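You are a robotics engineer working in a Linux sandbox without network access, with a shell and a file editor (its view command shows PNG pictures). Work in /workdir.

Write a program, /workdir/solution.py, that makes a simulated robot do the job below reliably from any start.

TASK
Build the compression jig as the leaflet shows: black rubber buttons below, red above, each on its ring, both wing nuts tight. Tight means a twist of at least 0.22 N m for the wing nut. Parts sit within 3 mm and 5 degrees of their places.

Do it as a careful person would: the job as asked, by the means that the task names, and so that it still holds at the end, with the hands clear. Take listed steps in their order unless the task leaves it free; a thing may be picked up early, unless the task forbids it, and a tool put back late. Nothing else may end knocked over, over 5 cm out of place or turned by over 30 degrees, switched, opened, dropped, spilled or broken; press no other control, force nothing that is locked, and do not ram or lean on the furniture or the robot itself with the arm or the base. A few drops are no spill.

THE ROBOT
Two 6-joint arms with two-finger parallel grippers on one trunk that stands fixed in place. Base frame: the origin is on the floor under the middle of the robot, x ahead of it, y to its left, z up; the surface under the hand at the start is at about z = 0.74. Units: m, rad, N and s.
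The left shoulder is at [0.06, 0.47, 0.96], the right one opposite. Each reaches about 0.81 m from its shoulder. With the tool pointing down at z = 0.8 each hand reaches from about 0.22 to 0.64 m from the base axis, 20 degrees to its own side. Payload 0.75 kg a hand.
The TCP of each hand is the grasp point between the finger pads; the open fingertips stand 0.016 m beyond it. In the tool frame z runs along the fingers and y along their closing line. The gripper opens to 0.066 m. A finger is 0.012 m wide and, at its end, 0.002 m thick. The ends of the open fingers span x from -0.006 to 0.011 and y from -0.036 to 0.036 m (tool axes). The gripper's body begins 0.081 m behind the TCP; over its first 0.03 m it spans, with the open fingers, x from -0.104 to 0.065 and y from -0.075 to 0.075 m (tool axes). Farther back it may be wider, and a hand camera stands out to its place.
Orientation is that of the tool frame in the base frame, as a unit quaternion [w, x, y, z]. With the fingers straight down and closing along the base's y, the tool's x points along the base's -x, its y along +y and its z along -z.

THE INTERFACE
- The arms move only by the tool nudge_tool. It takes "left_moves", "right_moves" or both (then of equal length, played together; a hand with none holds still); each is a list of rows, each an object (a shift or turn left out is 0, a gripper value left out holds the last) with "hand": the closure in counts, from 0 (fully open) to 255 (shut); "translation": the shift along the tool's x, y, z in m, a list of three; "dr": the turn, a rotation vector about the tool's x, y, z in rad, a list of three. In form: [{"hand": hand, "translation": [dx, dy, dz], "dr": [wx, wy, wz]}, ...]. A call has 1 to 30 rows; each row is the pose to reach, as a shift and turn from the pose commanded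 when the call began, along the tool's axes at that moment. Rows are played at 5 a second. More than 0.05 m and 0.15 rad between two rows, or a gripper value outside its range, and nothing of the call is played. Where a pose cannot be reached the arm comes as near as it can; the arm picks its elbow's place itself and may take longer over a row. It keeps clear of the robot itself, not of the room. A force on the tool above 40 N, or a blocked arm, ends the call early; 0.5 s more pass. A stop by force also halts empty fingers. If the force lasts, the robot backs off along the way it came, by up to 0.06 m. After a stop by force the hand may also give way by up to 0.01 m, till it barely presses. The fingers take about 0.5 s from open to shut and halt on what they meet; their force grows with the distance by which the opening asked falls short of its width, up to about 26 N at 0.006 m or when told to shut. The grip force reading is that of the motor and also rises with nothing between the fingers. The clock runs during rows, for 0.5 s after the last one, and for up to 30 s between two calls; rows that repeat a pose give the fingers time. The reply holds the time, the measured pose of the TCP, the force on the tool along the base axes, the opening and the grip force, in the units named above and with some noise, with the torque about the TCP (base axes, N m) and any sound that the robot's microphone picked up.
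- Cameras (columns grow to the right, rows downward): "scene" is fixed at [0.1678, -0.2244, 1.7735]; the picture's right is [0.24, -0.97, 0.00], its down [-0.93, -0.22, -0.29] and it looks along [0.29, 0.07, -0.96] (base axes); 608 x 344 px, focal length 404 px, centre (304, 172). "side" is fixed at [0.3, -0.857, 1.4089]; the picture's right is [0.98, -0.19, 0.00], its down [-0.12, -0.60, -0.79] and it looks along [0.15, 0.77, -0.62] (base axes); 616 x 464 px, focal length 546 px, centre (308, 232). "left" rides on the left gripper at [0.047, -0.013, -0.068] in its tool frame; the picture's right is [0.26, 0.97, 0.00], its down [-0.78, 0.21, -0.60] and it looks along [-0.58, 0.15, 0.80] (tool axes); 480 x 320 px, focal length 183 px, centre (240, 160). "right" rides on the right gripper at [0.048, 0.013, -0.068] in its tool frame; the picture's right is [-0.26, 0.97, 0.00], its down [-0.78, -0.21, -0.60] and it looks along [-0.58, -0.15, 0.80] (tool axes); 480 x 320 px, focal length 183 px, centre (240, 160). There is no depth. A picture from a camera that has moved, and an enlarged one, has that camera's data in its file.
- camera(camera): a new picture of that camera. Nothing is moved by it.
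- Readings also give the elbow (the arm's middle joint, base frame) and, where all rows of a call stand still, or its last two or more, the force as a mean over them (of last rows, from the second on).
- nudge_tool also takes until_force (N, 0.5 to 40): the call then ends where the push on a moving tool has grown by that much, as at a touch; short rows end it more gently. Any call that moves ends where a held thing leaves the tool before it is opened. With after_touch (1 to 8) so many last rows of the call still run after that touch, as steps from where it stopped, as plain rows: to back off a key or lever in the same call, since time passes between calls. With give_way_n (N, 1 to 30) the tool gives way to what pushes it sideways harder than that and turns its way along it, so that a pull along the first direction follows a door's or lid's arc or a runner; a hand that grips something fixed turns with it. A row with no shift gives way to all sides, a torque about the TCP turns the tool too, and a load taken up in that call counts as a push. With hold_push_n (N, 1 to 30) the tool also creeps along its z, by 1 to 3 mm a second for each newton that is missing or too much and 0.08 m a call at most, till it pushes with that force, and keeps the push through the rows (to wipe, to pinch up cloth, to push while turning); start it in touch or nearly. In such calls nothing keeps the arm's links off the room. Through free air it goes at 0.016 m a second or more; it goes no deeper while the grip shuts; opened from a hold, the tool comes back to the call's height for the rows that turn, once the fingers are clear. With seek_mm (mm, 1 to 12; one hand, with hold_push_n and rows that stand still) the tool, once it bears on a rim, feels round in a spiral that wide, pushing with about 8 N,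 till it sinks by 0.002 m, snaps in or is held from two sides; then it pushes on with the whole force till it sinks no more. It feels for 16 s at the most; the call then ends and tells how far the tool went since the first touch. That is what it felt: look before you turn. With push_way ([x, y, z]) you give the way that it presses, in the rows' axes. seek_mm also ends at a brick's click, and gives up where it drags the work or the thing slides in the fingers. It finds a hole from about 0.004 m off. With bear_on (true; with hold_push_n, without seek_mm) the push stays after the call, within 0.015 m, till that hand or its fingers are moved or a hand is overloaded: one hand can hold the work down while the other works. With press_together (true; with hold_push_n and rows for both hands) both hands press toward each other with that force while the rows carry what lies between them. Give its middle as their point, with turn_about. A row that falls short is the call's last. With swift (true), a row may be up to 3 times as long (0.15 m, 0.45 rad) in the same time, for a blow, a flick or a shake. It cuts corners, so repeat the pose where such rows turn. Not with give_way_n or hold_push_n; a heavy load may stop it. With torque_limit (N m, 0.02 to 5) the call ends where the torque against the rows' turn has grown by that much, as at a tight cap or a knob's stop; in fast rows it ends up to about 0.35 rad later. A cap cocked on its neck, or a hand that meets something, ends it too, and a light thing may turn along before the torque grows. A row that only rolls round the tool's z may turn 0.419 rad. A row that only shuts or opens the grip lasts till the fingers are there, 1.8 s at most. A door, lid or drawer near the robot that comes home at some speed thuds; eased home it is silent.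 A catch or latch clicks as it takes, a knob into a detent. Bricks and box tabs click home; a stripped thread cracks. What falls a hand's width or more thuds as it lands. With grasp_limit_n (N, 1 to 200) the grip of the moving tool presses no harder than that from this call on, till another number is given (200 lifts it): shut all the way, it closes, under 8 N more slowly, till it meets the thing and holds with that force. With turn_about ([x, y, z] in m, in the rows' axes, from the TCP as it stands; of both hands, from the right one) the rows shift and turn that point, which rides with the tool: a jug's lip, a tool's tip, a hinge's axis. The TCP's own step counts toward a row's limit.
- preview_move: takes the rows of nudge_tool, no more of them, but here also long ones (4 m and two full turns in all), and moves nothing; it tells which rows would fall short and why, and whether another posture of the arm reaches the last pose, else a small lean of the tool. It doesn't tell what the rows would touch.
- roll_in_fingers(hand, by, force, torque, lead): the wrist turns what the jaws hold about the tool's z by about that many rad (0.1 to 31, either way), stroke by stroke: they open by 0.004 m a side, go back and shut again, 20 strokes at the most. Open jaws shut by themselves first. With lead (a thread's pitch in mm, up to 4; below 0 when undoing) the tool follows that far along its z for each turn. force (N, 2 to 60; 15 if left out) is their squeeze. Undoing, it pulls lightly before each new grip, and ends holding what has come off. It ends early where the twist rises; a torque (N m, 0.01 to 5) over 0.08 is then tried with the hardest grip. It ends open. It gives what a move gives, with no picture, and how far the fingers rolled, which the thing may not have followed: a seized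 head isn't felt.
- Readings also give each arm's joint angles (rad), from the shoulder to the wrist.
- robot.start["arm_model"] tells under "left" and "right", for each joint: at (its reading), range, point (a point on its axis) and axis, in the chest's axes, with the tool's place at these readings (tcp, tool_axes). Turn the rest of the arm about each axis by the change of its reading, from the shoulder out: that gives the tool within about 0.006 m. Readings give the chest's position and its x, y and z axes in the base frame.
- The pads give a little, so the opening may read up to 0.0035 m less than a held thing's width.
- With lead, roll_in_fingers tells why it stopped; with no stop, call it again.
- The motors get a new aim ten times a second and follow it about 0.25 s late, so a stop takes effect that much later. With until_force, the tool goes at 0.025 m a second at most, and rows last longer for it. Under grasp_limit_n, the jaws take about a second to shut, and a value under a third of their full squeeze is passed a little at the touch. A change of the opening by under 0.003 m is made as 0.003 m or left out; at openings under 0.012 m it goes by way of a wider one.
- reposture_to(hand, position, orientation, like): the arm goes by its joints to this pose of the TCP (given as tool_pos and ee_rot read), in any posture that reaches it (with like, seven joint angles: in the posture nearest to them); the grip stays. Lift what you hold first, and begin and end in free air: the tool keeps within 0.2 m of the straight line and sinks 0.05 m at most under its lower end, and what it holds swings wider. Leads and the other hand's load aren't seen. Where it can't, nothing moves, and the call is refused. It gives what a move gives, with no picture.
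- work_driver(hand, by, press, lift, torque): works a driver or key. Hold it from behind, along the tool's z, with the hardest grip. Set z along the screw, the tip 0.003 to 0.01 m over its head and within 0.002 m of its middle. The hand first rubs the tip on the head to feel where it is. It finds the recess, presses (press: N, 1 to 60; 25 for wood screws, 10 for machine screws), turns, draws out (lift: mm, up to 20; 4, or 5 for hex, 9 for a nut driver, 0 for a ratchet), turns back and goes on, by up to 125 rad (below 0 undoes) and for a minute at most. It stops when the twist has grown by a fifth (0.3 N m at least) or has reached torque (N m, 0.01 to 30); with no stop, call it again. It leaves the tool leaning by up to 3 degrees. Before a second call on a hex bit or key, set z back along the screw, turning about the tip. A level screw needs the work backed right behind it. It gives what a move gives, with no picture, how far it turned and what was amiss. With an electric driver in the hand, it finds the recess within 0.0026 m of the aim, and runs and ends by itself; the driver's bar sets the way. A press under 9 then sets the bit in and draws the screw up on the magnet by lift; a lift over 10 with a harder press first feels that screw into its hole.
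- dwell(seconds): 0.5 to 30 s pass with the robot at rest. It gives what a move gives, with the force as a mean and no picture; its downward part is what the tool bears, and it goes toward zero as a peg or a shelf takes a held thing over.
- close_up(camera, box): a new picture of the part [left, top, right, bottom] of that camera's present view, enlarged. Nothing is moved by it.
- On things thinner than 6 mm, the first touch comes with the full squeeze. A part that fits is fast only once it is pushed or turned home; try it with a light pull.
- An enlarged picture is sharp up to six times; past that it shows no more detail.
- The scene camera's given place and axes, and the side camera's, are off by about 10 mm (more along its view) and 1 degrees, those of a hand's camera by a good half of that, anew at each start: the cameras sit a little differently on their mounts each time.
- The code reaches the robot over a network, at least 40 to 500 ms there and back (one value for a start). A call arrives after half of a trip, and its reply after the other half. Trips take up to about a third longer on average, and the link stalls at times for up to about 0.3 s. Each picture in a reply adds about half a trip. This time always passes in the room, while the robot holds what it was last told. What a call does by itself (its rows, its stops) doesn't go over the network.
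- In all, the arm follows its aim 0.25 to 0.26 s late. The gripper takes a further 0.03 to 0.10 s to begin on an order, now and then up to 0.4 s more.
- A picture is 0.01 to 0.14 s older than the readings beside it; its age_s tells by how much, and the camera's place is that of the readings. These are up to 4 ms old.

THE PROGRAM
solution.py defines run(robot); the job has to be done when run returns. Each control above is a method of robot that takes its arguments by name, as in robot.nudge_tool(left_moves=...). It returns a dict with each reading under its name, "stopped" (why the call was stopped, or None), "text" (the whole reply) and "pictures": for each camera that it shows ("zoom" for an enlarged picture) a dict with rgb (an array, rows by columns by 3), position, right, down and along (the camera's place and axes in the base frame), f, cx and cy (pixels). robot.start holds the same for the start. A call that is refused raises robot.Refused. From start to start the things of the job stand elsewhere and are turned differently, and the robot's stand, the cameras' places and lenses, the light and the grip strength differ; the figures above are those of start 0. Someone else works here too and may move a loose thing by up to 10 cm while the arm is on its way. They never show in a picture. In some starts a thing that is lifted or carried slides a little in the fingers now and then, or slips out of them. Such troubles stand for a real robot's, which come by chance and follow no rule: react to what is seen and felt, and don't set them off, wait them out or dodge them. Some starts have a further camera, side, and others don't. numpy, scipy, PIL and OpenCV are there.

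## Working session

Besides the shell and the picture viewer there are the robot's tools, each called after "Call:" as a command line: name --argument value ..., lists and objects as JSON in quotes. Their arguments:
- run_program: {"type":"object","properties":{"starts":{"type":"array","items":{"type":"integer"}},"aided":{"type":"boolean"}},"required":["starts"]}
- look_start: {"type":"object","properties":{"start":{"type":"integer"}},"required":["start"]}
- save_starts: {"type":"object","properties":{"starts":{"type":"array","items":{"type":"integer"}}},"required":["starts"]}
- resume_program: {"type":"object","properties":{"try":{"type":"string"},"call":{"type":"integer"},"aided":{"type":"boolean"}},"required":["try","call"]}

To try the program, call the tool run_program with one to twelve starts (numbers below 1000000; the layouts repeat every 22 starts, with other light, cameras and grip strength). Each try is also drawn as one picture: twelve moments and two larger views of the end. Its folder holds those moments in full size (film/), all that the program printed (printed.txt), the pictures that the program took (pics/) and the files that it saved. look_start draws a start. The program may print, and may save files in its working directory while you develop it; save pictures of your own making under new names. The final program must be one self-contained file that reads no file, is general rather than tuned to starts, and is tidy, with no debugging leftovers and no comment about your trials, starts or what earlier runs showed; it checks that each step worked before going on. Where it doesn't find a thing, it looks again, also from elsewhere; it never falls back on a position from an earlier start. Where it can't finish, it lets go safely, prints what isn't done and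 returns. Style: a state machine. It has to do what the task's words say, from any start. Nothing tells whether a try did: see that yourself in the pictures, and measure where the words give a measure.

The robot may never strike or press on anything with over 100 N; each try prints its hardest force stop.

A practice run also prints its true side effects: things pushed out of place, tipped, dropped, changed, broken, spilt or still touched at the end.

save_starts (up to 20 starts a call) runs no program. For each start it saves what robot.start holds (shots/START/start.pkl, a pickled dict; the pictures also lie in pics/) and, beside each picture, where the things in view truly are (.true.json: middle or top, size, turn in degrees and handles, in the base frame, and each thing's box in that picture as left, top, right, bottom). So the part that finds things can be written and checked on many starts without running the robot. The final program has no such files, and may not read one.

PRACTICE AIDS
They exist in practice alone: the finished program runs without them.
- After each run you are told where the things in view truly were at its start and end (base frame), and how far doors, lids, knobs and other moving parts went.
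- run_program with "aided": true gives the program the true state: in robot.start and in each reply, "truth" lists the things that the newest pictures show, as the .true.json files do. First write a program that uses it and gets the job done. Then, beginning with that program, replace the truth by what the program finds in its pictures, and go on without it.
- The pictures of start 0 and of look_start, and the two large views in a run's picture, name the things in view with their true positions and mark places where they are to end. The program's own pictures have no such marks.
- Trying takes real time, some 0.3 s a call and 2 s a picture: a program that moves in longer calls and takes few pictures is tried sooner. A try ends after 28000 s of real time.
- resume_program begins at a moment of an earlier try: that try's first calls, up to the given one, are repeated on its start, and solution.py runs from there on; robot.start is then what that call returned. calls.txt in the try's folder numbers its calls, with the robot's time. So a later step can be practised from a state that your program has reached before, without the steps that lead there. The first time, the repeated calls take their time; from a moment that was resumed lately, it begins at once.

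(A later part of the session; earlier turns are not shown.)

```bash
cd /workdir && wc -l src/*.py && cat src/80_build.py
```

```text
   104 src/10_geometry.py
   314 src/20_arm.py
   295 src/30_view.py
    91 src/40_parts.py
   309 src/50_survey.py
   402 src/60_plan.py
   246 src/70_sight.py
   525 src/80_build.py
  2286 total


# ---------------------------------------------------------------- the state machine

HOVER = 45 * MM
PLATE_MASS = 0.5
MOST_SETBACKS = 30
BUTTON_TOLERANCE = 1.6 * MM
SEARCH_SPOTS = [(x, y, 0) for x in (-0.1, 0.1) for y in (-0.3, -0.1, 0.1, 0.3)]
THREAD_START, NEARLY_DOWN, NUT_SEAT = 53 * MM, 47.2 * MM, 45 * MM
CLEAR_OF_WINGS, STROKE_START, STROKE_END, MOST_STROKES = 52 * MM, -PI / 2, PI / 2, 70
TIGHTENING_TORQUE, LEAST_TORQUE, TIGHTENING_ROUNDS = 0.40, 0.28, 2


class Builder:
    """The state machine. Each state does one step, checks it and returns the next state.

    survey -> calibrate -> choose;  choose -> drag | fetch | search | finish;  fetch -> deliver;
    deliver -> set_down | seat;  seat -> screw | inspect;  drag, set_down, screw, inspect -> choose.
    A setback in any state leads to recover and a new survey, and too many of them to give_up.
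    """

    def __init__(self, robot):
        self.robot, self.bench = robot, Bench(robot)
        self.arms = [Arm(robot, side) for side in ("left", "right")]
        self.chance = np.random.default_rng(0)
        self.parked, self.calibrated, self.tight = set(), False, []
        self.route = self.wanted = self.load = self.planned = self.rest = self.pull = self.worker = None
        self.failed_holds = []
        self.setbacks = self.drags = self.repeats = self.searches = self.strokes = 0

    def run(self):
        state = self.survey
        while state:
            try:
                state = state()
            except (Setback, self.robot.Refused) as setback:
                print(f"setback in {state.__name__}: {setback}")
                self.setbacks += 1
                state = self.recover if self.setbacks <= MOST_SETBACKS else self.give_up

    def note(self, trouble):
        """Counts a step that has to be repeated; too many of them for one part are a setback."""
        self.repeats += 1
        if self.repeats % 8 == 0:
            raise Setback(trouble)

    # moving about

    def cloud(self, arm, opening=None):
        carried = [self.load.points()] if self.load and self.load.arm is arm else []
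        return np.vstack([finger_points(arm.width), finger_points(opening or arm.width), body_points(arm.side)] + carried)

    def travel(self, arm, goal, opening=None):
        """Takes a hand to a pose over the bench, with the other one out of the way."""
        for other in self.arms:
            if other is not arm:
                self.park(other)
        self.parked.discard(arm)
        self.fly(arm, goal, opening)

    def fly(self, arm, goal, opening=None):
        relief = self.bench.relief() if self.bench.base else Relief([Thing("beam", pose())])
        speed = dict(pace=0.022, turn=0.11) if self.load and self.load.arm is arm else dict(pace=0.035, turn=0.22)
        arm.travel(goal, relief, self.cloud(arm, opening), (22 if self.calibrated else 50) * MM, opening=opening, **speed)

    def park(self, arm):
        if arm not in self.parked:
            side = -arm.chain.sign
            park = pose([0.22, 0.66 * side, 0.95], spin(2, 50 * DEG * side) @ DOWN)
            if self.load and self.load.arm is arm:
                park[:3, :3] = spin(2, arm.chain.sign * (arm.chain.inverse(park)[0] - arm.q[0])) @ arm.tool[:3, :3]
            self.fly(arm, park)
            self.parked.add(arm)

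    def park_both(self):
        for arm in self.arms:
            self.park(arm)

    def nearest_arm(self, place):
        return min(self.arms, key=lambda arm: norm(arm.chain.shoulder - place))

    def rise(self, arm, by, **options):
        goal = shifted(arm.tool, UP * by)
        arm.go(arm.limited(arm.line(goal)), **options)

    def let_go(self, rise):
        """Opens the fingers just clear of the load and draws them up."""
        arm, grip = self.load.arm, self.load.grip
        self.load, arm.payload = None, 0.0
        arm.play([arm.aim_for(arm.read)] * 3, max(grip.opening, arm.width + 6 * MM))
        self.rise(arm, rise, pace=0.014)

    # looking

    def obstructions(self, arm, tool):
        """What may hide the base from a hand: the parts on it and the hand's load."""
        carried = [(self.load.shape, tool @ self.load.held)] if self.load and self.load.arm is arm else []
        return [(thing.shape, thing.pose) for thing in self.bench.jig()] + carried

    def lookouts(self, arm, tool, opening, seats=()):
        """Poses near this one, and turned like it, from which the base and some seats are seen; the best first."""
        base, view, fingers = self.bench.base, View(arm.wide, pose()), finger_shapes(opening)[1]
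        sideways = (0, -55, 55, -90, 90) if self.load and self.load.kind == "plate" else (0, -45, 45)
        shifts = np.array([(x, y, z) for x in range(-80, 81, 40) for y in sideways for z in (0, 30)]) * MM
        tools = shifted(np.tile(tool, (len(shifts), 1, 1)), shifts @ base.pose[:3, :3].T)
        clear = self.bench.relief().clearance(carry(tools, self.cloud(arm, opening)), coarse=True) > 8 * MM
        ranked = []
        for k in np.flatnonzero(arm.reaches(arm.chain.inverse(tools)) & clear):
            view.camera, view.blockers = tools[k] @ arm.mount, [(fingers, tools[k])]
            others = self.obstructions(arm, tools[k])
            points = view.outline(base.shape, base.pose, others, gap=0)[0]
            stud_tops = len(set(np.sign(points[points[:, 2] > (STUD_TOP - 2) * MM, 0])))
            extent = np.ptp(points[:, 0]) if len(points) else 0
            shares = [view.share_seen(seat.shape, base.pose @ seat.pose, others) for seat in seats]
            ranked.append((len(points) / 250 + 0.15 * stud_tops + 3 * extent - 2.5 * norm(shifts[k])
                           + 1.5 * min(shares, default=0), k))
        return [tools[k] for _, k in sorted(ranked, reverse=True)] or [tool]

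    def sight_base(self, arm, moved=0.0):
        """The pose of the base as this hand sees it; moved is how far it may have gone since it was last seen."""
        base, others = self.bench.base, self.obstructions(arm, arm.tool)
        view = arm.look(carry(base.pose, UP * 20 * MM), 0.1)
        fit = best_fit(view, base.shape, [base.pose], 5 * MM, [1.5 * MM] * 3 + [0.25 * DEG] * 3, others, base.pose,
                       (6, 4, 3, 2, 2), tries=1, level=True)
        if moved or fit.trust < 0.7:
            reach = max(moved, 10 * MM)
            guesses = [twisted(base.pose, np.r_[0, 0, 0, 0, 0, k * reach / 0.4]) for k in sorted(range(-5, 6), key=abs)]
            wider = best_fit(view, base.shape, guesses, reach, [6 * MM, 6 * MM, 1.5 * MM, 0.4 * DEG, 0.4 * DEG, 0.1], others)
            fit = wider if moved or wider.evidence > fit.evidence + 0.1 * fit.count else fit
        if fit.trust < 0.5 or abs(fit.pose[2, 3] - BASE_TOP) > 7 * MM:
            raise Setback("the base is not where it was")
        base.pose = on_board(fit.pose)
        return fit.pose

    def sight_loose(self, arm, thing):
        """Updates the pose of a loose part from the hand camera."""
        large = thing.kind == "plate"
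        view = arm.look(thing.place, thing.shape.radius + 16 * MM)
        others = [(t.shape, t.pose) for t in [self.bench.base] + self.bench.jig() + self.bench.loose
                  if t is not thing and norm(t.place - thing.place) < 0.2]
        ground, reaches = self.bench.ground(), (10, 6, 4, 3, 2)
        _, fit = found = locate(view, thing.kind, thing.place, (20 if large else 14) * MM, ground, others, reaches)
        if fit and norm(fit.pose[:3, 3] - thing.place) > 3 * MM:
            again = locate(view, thing.kind, fit.pose[:3, 3], 6 * MM, ground, others, reaches)
            _, fit = max(found, again, key=lambda entry: entry[0])
        fit = fit and fit.shaken()
        if not fit or fit.trust - discolouring(view, thing.kind, fit.pose, others) < 0.55:
            self.bench.decoys.append(thing.place.copy())
            raise Setback(f"the {thing.kind} is not where it was")
        corners, ray = carry(fit.pose, thing.shape.corners), fit.pose[:3, 3] - view.eye
        sunk = np.clip(np.quantile(ground.under(corners) - corners[:, 2], 0.9) - MM, 0, 4 * MM)
        thing.pose = shifted(fit.pose, sunk * ray / ray[2] * (thing.kind == "nut"))

    def sight_seated(self, arm, base, seat):
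        """The part that is on or near a seat, or None if none is to be seen there."""
        view = arm.look(carry(base, seat.place), seat.shape.radius + 10 * MM)
        others = [(s.shape, base @ s.pose) for s in self.bench.built if s is not seat] + [(SHAPES["base"], base)]
        guesses = [base @ seat.pose @ pose(R=R) for R in (headings(12, 180) if seat.kind == "nut" else [np.eye(3)])]
        spread = [4 * MM, 4 * MM, (0.3 if seat.kind in BUTTONS else 1.5) * MM, DEG, DEG, 0.2]
        fit = best_fit(view, seat.shape, guesses, (7 if seat.kind in BUTTONS else 2) * MM, spread, others, level=True)
        return Thing(seat.kind, fit.pose) if fit.trust > 0.55 else None

    def sight_stack(self, arm, base, seat):
        """The pose of the base, told from the top plate that hides it; it may have turned with the nut on this seat."""
        plate, stud = [s for s in self.bench.built if s.kind == "plate"][-1], pose(seat.place)
        view = arm.look(carry(base, seat.place * [0.6, 1, 0.8]), 70 * MM)
        guesses = [base @ stud @ pose(R=R) @ inv(stud) @ plate.pose for R in spin(2, np.arange(0, -19, -3) * DEG)]
        others = [(s.shape, base @ s.pose) for s in self.bench.built if s.kind in ("washer", "nut")]
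        fit = best_fit(view, plate.shape, guesses, 8 * MM, [3 * MM, 3 * MM, 1.5 * MM, 0.3 * DEG, 0.3 * DEG, 0.1], others,
                       tries=4, level=True)
        if fit.trust < 0.5:
            raise Setback("the stack is not where it was")
        base = fit.pose @ inv(plate.pose)
        self.bench.base.pose = on_board(base)
        return base

    def sight_nut(self, arm, base, seat):
        """The pose of a nut on its stud; its seat is updated with the height and turn that are seen."""
        guess = base @ seat.pose
        view = arm.look(guess[:3, 3], 28 * MM)
        turns = np.r_[0, -12, 12, -24, 24, 40:141:15] * DEG
        guesses = [guess @ pose(UP * rise * MM, R) for rise in (0, -4, -8) for R in spin(2, turns)]
        fit = best_fit(view, seat.shape, guesses, 4 * MM, [2 * MM, 2 * MM, 3 * MM, DEG, DEG, 0.3],
                       [(SHAPES["base"], base)], reaches=(10, 6, 4, 3, 2))
        if fit.trust < 0.45:
            raise Setback("the nut is not to be seen on its stud")
        turn = spin(2, yaw_of(inv(base) @ fit.pose))
        nut = pose(fit.pose[:3, 3], base[:3, :3] @ turn)
        stud = max((Fit([(view, SHAPES["stud"], [(seat.shape, nut)])], nut @ pose(UP * rise * MM),
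                        [0.2 * MM, 0.2 * MM, MM, 1e-3, 1e-3, 1e-3], reaches=(3, 2, 2)) for rise in np.arange(1.5, 14)),
                   key=lambda fit: fit.trust)
        height = STUD_TOP * MM - (inv(nut) @ stud.pose)[2, 3] if stud.trust > 0.65 else (inv(base) @ nut)[2, 3]
        seat.pose = pose([*seat.place[:2], height], turn)
        return nut

    def slack_nuts(self):
        """The nuts that are still to be tightened in this round."""
        rounds = len(self.tight) // 2
        return [seat for seat in self.bench.built
                if seat.kind == "nut" and self.tight.count(seat) == rounds < TIGHTENING_ROUNDS]

    # states

    def survey(self):
        self.park_both()
        self.bench.survey(self.load)
        if not self.calibrated:
            return self.calibrate
        if not self.load:
            return self.choose
        goal = self.route.goal if self.route.goal is None else self.bench.base.pose @ self.bench.open_seats()[0].pose
        self.route = Route(self.arms, self.bench, self.load.kind, goal, self.chance)
        return self.deliver

    def calibrate(self):
        calibration = Calibration(self.arms, self.bench.base.pose)
        for arm in self.arms:
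            tried, mounted = [], False
            while len(calibration.readings(arm)) < 6:
                if len(tried) == 12:
                    raise Setback(f"the {arm.side} hand does not see the base")
                self.travel(arm, calibration.next_view(arm, self.bench.relief(), tried))
                tried.append(arm.q)
                mounted = mounted or fit_mount(arm)
                if mounted:
                    calibration.add_view(arm)
                    self.bench.register(calibration.base)
        self.calibrated = True
        return self.choose

    def choose(self):
        """Decides what comes next: sliding the base within reach, clearing its way, or the next part."""
        seats = self.bench.open_seats()
        if not seats and self.slack_nuts():
            return self.screw
        if not seats:
            return self.finish
        site = Site(self.arms, self.bench)
        if site.shortfall(site.start) > (8 * MM if self.bench.built or self.drags > 4 else 0) and self.drags < 9:
            return self.plan_drag(site)
        kind, goal = seats[0].kind, self.bench.base.pose @ seats[0].pose
        strays = [thing for thing in self.bench.loose if thing.corners[:, 2].min() > BASE_TOP - 3 * MM
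                  and Site.gaps(site.start, np.r_[thing.place[:2], 0][None])[0] == 0]
        if strays:
            self.wanted = [min(strays, key=lambda thing: norm(thing.place - goal[:3, 3]))]
            goal = goal if self.wanted[0].kind == kind else None
        else:
            self.wanted = [thing for thing in self.bench.loose if thing.kind == kind]
        if not self.wanted:
            return self.search
        self.route = Route(self.arms, self.bench, self.wanted[0].kind, goal, self.chance, ignore=self.wanted)
        return self.fetch

    def plan_drag(self, site):
        for ends, shifts, states in site.plans(self.chance):
            hold = site.stud_hold(self.arms, ends[0], shifts[0])
            self.wanted = site.in_the_way(states)[:1]
            if self.wanted:
                self.route = Route(self.arms, self.bench, self.wanted[0].kind, None, self.chance,
                                   [Thing("base", base_at(state)) for state in states])
                if np.isfinite(self.route.pick(self.wanted[0])[0]):
                    return self.fetch
            elif hold:
                self.pull = (*hold, ends[0], shifts[0])
                return self.drag
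        self.drags += 1
        raise Setback("no way is found to slide the base within reach")

    def drag(self):
        """Takes the base by a stud and slides it over the board."""
        arm, tool, end, shift = self.pull
        base, stud = self.bench.base, [end * STUD_X * MM, 0, 0]
        self.drags += 1
        expected = carry(base.pose, stud)
        self.travel(arm, shifted(tool, UP * 75 * MM), STUD_GRIP.opening)
        self.sight_base(arm)
        tool = shifted(tool, carry(base.pose, stud) - expected)
        arm.settle(shifted(tool, UP * 75 * MM), within=2.5 * MM, height=6 * MM)
        arm.move(tool, pace=0.014)
        arm.settle(tool, within=1.5 * MM, height=3 * MM)
        if not 3 * MM < arm.shut(STUD_GRIP.force) < 12 * MM:
            raise Setback("the stud is not between the fingers")
        start = arm.tool
        arm.follow(arm.limited(arm.line(shifted(start, np.r_[shift + 5 * MM * unit(shift), 0]))), pace=0.006, free=False)
        arm.play([arm.aim_for(arm.read)] * 2)
        arm.grip(STUD_GRIP.opening)
        state = state_of(base.pose)
        base.pose = base_at(dragged(state, end, (arm.tool - start)[:2, 3], Site.TRAILS[0]))
        self.rise(arm, 75 * MM, pace=0.014)
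        self.sight_base(arm, 40 * MM)
        return self.choose

    def fetch(self):
        """Looks at a wanted part from close by and picks it up."""
        seen = None
        for _ in range(5):
            plans = [(*self.route.pick(thing, self.failed_holds, seen), thing) for thing in self.wanted]
            cost, arm, grip, tool, thing = min(plans, key=lambda plan: plan[0])
            if not np.isfinite(cost):
                if seen is not None:
                    self.bench.decoys.append(thing.place.copy())
                    raise Setback(f"no way is found to pick up the {thing.kind}")
                arm = self.nearest_arm(thing.place)
                views = viewpoints(arm, thing.place, self.bench.relief(), 25 * MM)
                if not len(views):
                    raise Setback(f"the {thing.kind} is out of reach")
                self.travel(arm, views[0])
            else:
                step = difference(shifted(tool, UP * HOVER), arm.tool)
                if seen is arm and norm(step[:3]) < 20 * MM and norm(step[3:]) < 22 * DEG:
                    break
                self.travel(arm, shifted(tool, UP * HOVER), grip.opening)
            self.sight_loose(arm, thing)
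            seen, self.wanted = arm, [thing]
        else:
            raise Setback(f"no way is found to pick up the {thing.kind}")
        self.failed_holds.append(tool)
        self.take(arm, grip, tool, thing)
        self.failed_holds.pop()
        return self.deliver

    def take(self, arm, grip, tool, thing):
        over = thing.corners[:, 2].max() + 4 * MM - carry(tool, grip.fingers)[:, 2].min()
        arm.move(shifted(tool, UP * over), pace=0.014, opening=grip.opening)
        arm.settle(shifted(tool, UP * over), within=1.2 * MM, height=3 * MM)
        low = shifted(tool, -UP * grip.press)
        arm.move(low, pace=0.006, free=False)
        arm.settle(low, within=1.3 * MM, height=1.0 * MM + grip.press / 2, tries=2, free=False)
        if arm.miss(tool, FINGERTIP)[2] > 1.5 * MM - grip.press / 2:
            arm.nudge(shifted(low, -UP * MM), FINGERTIP, SHORT_REACH, free=False)
        if arm.miss(tool, FINGERTIP)[2] > 3.5 * MM:
            raise Setback(f"the fingers do not get down to the {thing.kind}")
        arm.shut(grip.force)
        load = Load(arm, grip, thing)
        if not load.is_held():
            raise Setback(f"the fingers have missed the {thing.kind}")
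        self.load, arm.payload = load, PLATE_MASS * (thing.kind == "plate")
        self.bench.loose.remove(thing)
        self.rise(arm, 35 * MM, pace=0.01)
        load.sight()

    def deliver(self):
        """Decides whether the load goes to its seat, or down on the board to be gripped anew."""
        load = self.load
        self.planned, self.rest = self.route.put(load.arm, load.grip, load.held, load.doubts < 3)
        return self.seat if self.rest is None else self.set_down

    def set_down(self):
        load, arm = self.load, self.load.arm
        self.travel(arm, shifted(self.planned, UP * 30 * MM))
        load.sight()
        part = self.planned @ load.held
        lowest = min(carry(part, load.shape.corners)[:, 2].min(), carry(self.planned, load.grip.fingers)[:, 2].min())
        tool = shifted(self.planned, np.r_[(self.rest - part)[:2, 3], BOARD_TOP - lowest])
        arm.move(shifted(tool, UP * 6 * MM), pace=0.012)
        arm.move(shifted(tool, -UP * MM), pace=0.003, free=False)
        if arm.miss(tool, FINGERTIP)[2] > 1.5 * MM:
            arm.nudge(shifted(tool, -UP * MM), FINGERTIP, SHORT_REACH, free=False)
        thing = Thing(load.kind, pose([*load.pose[:2, 3], self.rest[2, 3]], self.rest[:3, :3]))
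        self.bench.loose.append(thing)
        self.let_go(HOVER)
        self.note(f"the {thing.kind} does not come to lie as it should")
        if self.route.goal is None:
            return self.choose
        self.wanted = [thing]
        return self.fetch

    def seat(self):
        """Brings the load over its seat, and sets it on its ring or slips it down its stud."""
        load, arm, seat = self.load, self.load.arm, self.bench.open_seats()[0]
        clear = 12 * MM if seat.kind in BUTTONS else STUD_TOP * MM - seat.corners[:, 2].min()
        self.travel(arm, self.lookouts(arm, shifted(self.planned, UP * (clear + 22 * MM)), arm.width)[0])
        seen = load.sight(self.bench.base)
        seating = Seating(load, self.sight_base(arm), seat, self.planned)
        if not seen or norm(difference(seating.tool(0), self.planned)[3:]) > 12 * DEG:
            load.doubts += 1
            return self.deliver
        if norm(seating.miss()[:2]) > 8 * MM:
            self.travel(arm, seating.tool(clear + 12 * MM))
        if seat.kind in BUTTONS:
            seating.set_on_ring()
        else:
            seating.slip_on(clear)
            seating.slide_down((THREAD_START - NUT_SEAT) * (seat.kind == "nut"))
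        if seat.kind == "nut":
            seat.pose = pose(seat.place + UP * seating.miss()[2], spin(2, yaw_of(inv(seating.base) @ load.pose)))
        self.let_go(max(BASE_TOP + (STUD_TOP + 14) * MM - carry(arm.tool, FINGERTIP)[2], 35 * MM))
        self.bench.built.append(seat)
        self.worker = arm
        return self.inspect

    def inspect(self):
        """Checks the part that was set last, and its neighbours if it is a button; strays count as loose again."""
        arm, bench, last = self.worker, self.bench, self.bench.built[-1]
        unseen = [seat for seat in bench.built if seat.kind == last.kind] if last.kind in BUTTONS else [last]
        tried = []
        while unseen and len(tried) < 3:
            lookouts = self.lookouts(arm, arm.tool, FULL_OPENING, unseen)
            tried.append(next((T for T in lookouts if all(norm(T - t) > 35 * MM for t in tried)), lookouts[0]))
            self.travel(arm, tried[-1], FULL_OPENING)
            base = self.sight_base(arm)
            for seat, thing in [(seat, self.sight_seated(arm, base, seat)) for seat in unseen]:
                if thing:
                    unseen.remove(seat)
                    if seat.kind in BUTTONS and norm((carry(inv(base), thing.place) - seat.place)[:2]) > BUTTON_TOLERANCE:
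                        bench.built.remove(seat)
                        bench.loose.append(thing)
        if unseen:
            bench.built = [seat for seat in bench.built if seat not in unseen]
            raise Setback(f"the {last.kind} is not to be seen on its seat")
        self.repeats = 0
        return self.choose

    def screw(self):
        """Turns the higher nut by half turns. Near their seats the two take turns, so that the plates stay level."""
        seat, *others = sorted(self.slack_nuts(), key=lambda seat: -seat.place[2])
        hub, base = GRIPS["nut"][0], self.bench.base.pose

        def hold(arm, nut):
            """The grip on the hub from which the wrist has half a turn before it."""
            tools = hub.candidates(nut[None], np.zeros(1))[0]
            return tools[abs(arm.chain.sign * arm.chain.inverse(tools)[:, 5] - STROKE_START).argmin()]

        arm = self.nearest_arm(carry(base, seat.place))
        self.travel(arm, shifted(hold(arm, base @ seat.pose), UP * 32 * MM), CLEAR_OF_WINGS)
        base = self.sight_stack(arm, base, seat)
        nut = self.sight_nut(arm, base, seat)
        arm.move(hold(arm, nut), pace=0.008)
        while self.strokes < MOST_STROKES:
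            self.strokes += 1
            nut = self.sight_nut(arm, base, seat)
            base = shifted(base, nut[:3, 3] - carry(base, seat.place))
            height = seat.corners[:, 2].min()
            arm.settle(hold(arm, nut), within=0.8 * MM, height=1.2 * MM, tries=3)
            if not -5 * MM < arm.shut(hub.force) - hub.width < 3 * MM:
                raise Setback("the hub of the nut is not between the fingers")
            arm.nudge(shifted(arm.tool, -UP * 0.8 * MM), FINGERTIP, SHORT_REACH, free=False)
            start = arm.tool
            step = PI if height > NEARLY_DOWN else 6 * DEG if seat in self.tight else 18 * DEG
            tight, base = self.stroke(arm, step, base, seat)
            turned = (yaw_of(start) - yaw_of(arm.tool)) % (2 * PI)
            seat.pose = seat.pose @ pose(-UP * THREAD_PITCH * turned / (2 * PI), spin(2, -turned))
            arm.play([arm.aim_for(arm.read)] * 3, CLEAR_OF_WINGS)
            if tight or height < NEARLY_DOWN and any(other.place[2] > seat.place[2] for other in others):
                self.rise(arm, 35 * MM, pace=0.014)
                if tight and height > NUT_SEAT + 3 * MM:
                    raise Setback("the nut jams before it is down")
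                self.tight += [seat] * tight
                return self.choose
            arm.roll(arm.chain.sign * (arm.chain.inverse(hold(arm, base @ seat.pose))[5] - arm.q[5]))
        return self.give_up

    def stroke(self, arm, step, base, seat):
        """Turns the held nut step by step, in small steps once it resists.

        Returns whether it has come tight, and the pose of the base, which turns along under too much twist.
        """
        twists, strained, heading, tight = [0.0] * 5, 0, yaw_of(base), False
        while not tight and STROKE_END - arm.chain.sign * arm.q[5] > 3 * DEG:
            resisting = max(twists[-3:]) > 0.12
            arm.roll(3 * DEG if resisting else min(step, STROKE_END - arm.chain.sign * arm.q[5]))
            twists.append(arm.reading("wrist_torque")[2] - np.median(arm.free_twists))
            if not resisting and twists[-1] < 0.12:
                arm.free_twists.append(arm.reading("wrist_torque")[2])
            tight = np.mean(twists[-3:]) > TIGHTENING_TORQUE
            strained += twists[-1] > 0.15
            if tight or strained == 4:
                strained, base = 0, self.sight_stack(arm, base, seat)
                if not tight and wrap(heading - yaw_of(base)) > 5 * DEG:
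                    if np.mean(twists[-4:]) < LEAST_TORQUE:
                        raise Setback("the base turns before the nut is tight")
                    tight = True
        return tight, base

    def search(self):
        """Looks over the board with a hand camera, a few places at a time, for a part that has not been found."""
        kind, views = self.bench.open_seats()[0].kind, []
        spots = [self.bench.base.place, *carry(self.bench.board.pose, SEARCH_SPOTS)]
        for _ in range(3):
            spot = spots[self.searches % len(spots)]
            self.searches += 1
            arm = self.nearest_arm(spot)
            for tool in viewpoints(arm, spot, self.bench.relief(), 30 * MM)[:1]:
                self.travel(arm, tool, FULL_OPENING)
                views.append(arm.look(spot, 0.3))
        self.park_both()
        self.bench.survey(None, views)
        if not any(thing.kind == kind for thing in self.bench.loose):
            raise Setback(f"a {kind} is not to be found")
        return self.choose

    def recover(self):
        """Gets both hands clear, keeping a load that is still held."""
        if self.load and not self.load.is_held():
            self.load.arm.payload, self.load = 0.0, None
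        for arm in self.arms:
            if arm not in self.parked:
                if not (self.load and self.load.arm is arm):
                    arm.grip(max(arm.opening, arm.width + 10 * MM))
                self.rise(arm, np.clip(0.87 - arm.tool[2, 3], 5 * MM, 90 * MM), pace=0.012)
        return self.survey

    def finish(self):
        self.park_both()
        print("the jig is built and both wing nuts are tight")

    def give_up(self):
        """Puts down what is held, gets the hands clear and tells what is left undone."""
        for step in (self.recover, self.unload, self.recover, self.park_both):
            try:
                step()
            except (Setback, self.robot.Refused) as setback:
                print(f"setback in giving up: {setback}")
        undone = [f"set a {seat.kind}" for seat in self.bench.open_seats()]
        print("not done:", ", ".join(undone + ["tighten a nut"] * (2 - len(set(self.tight)))))

    def unload(self):
        if self.load:
            self.route = Route(self.arms, self.bench, self.load.kind, None, self.chance)
            self.deliver()()


def run(robot):
    Builder(robot).run()
```

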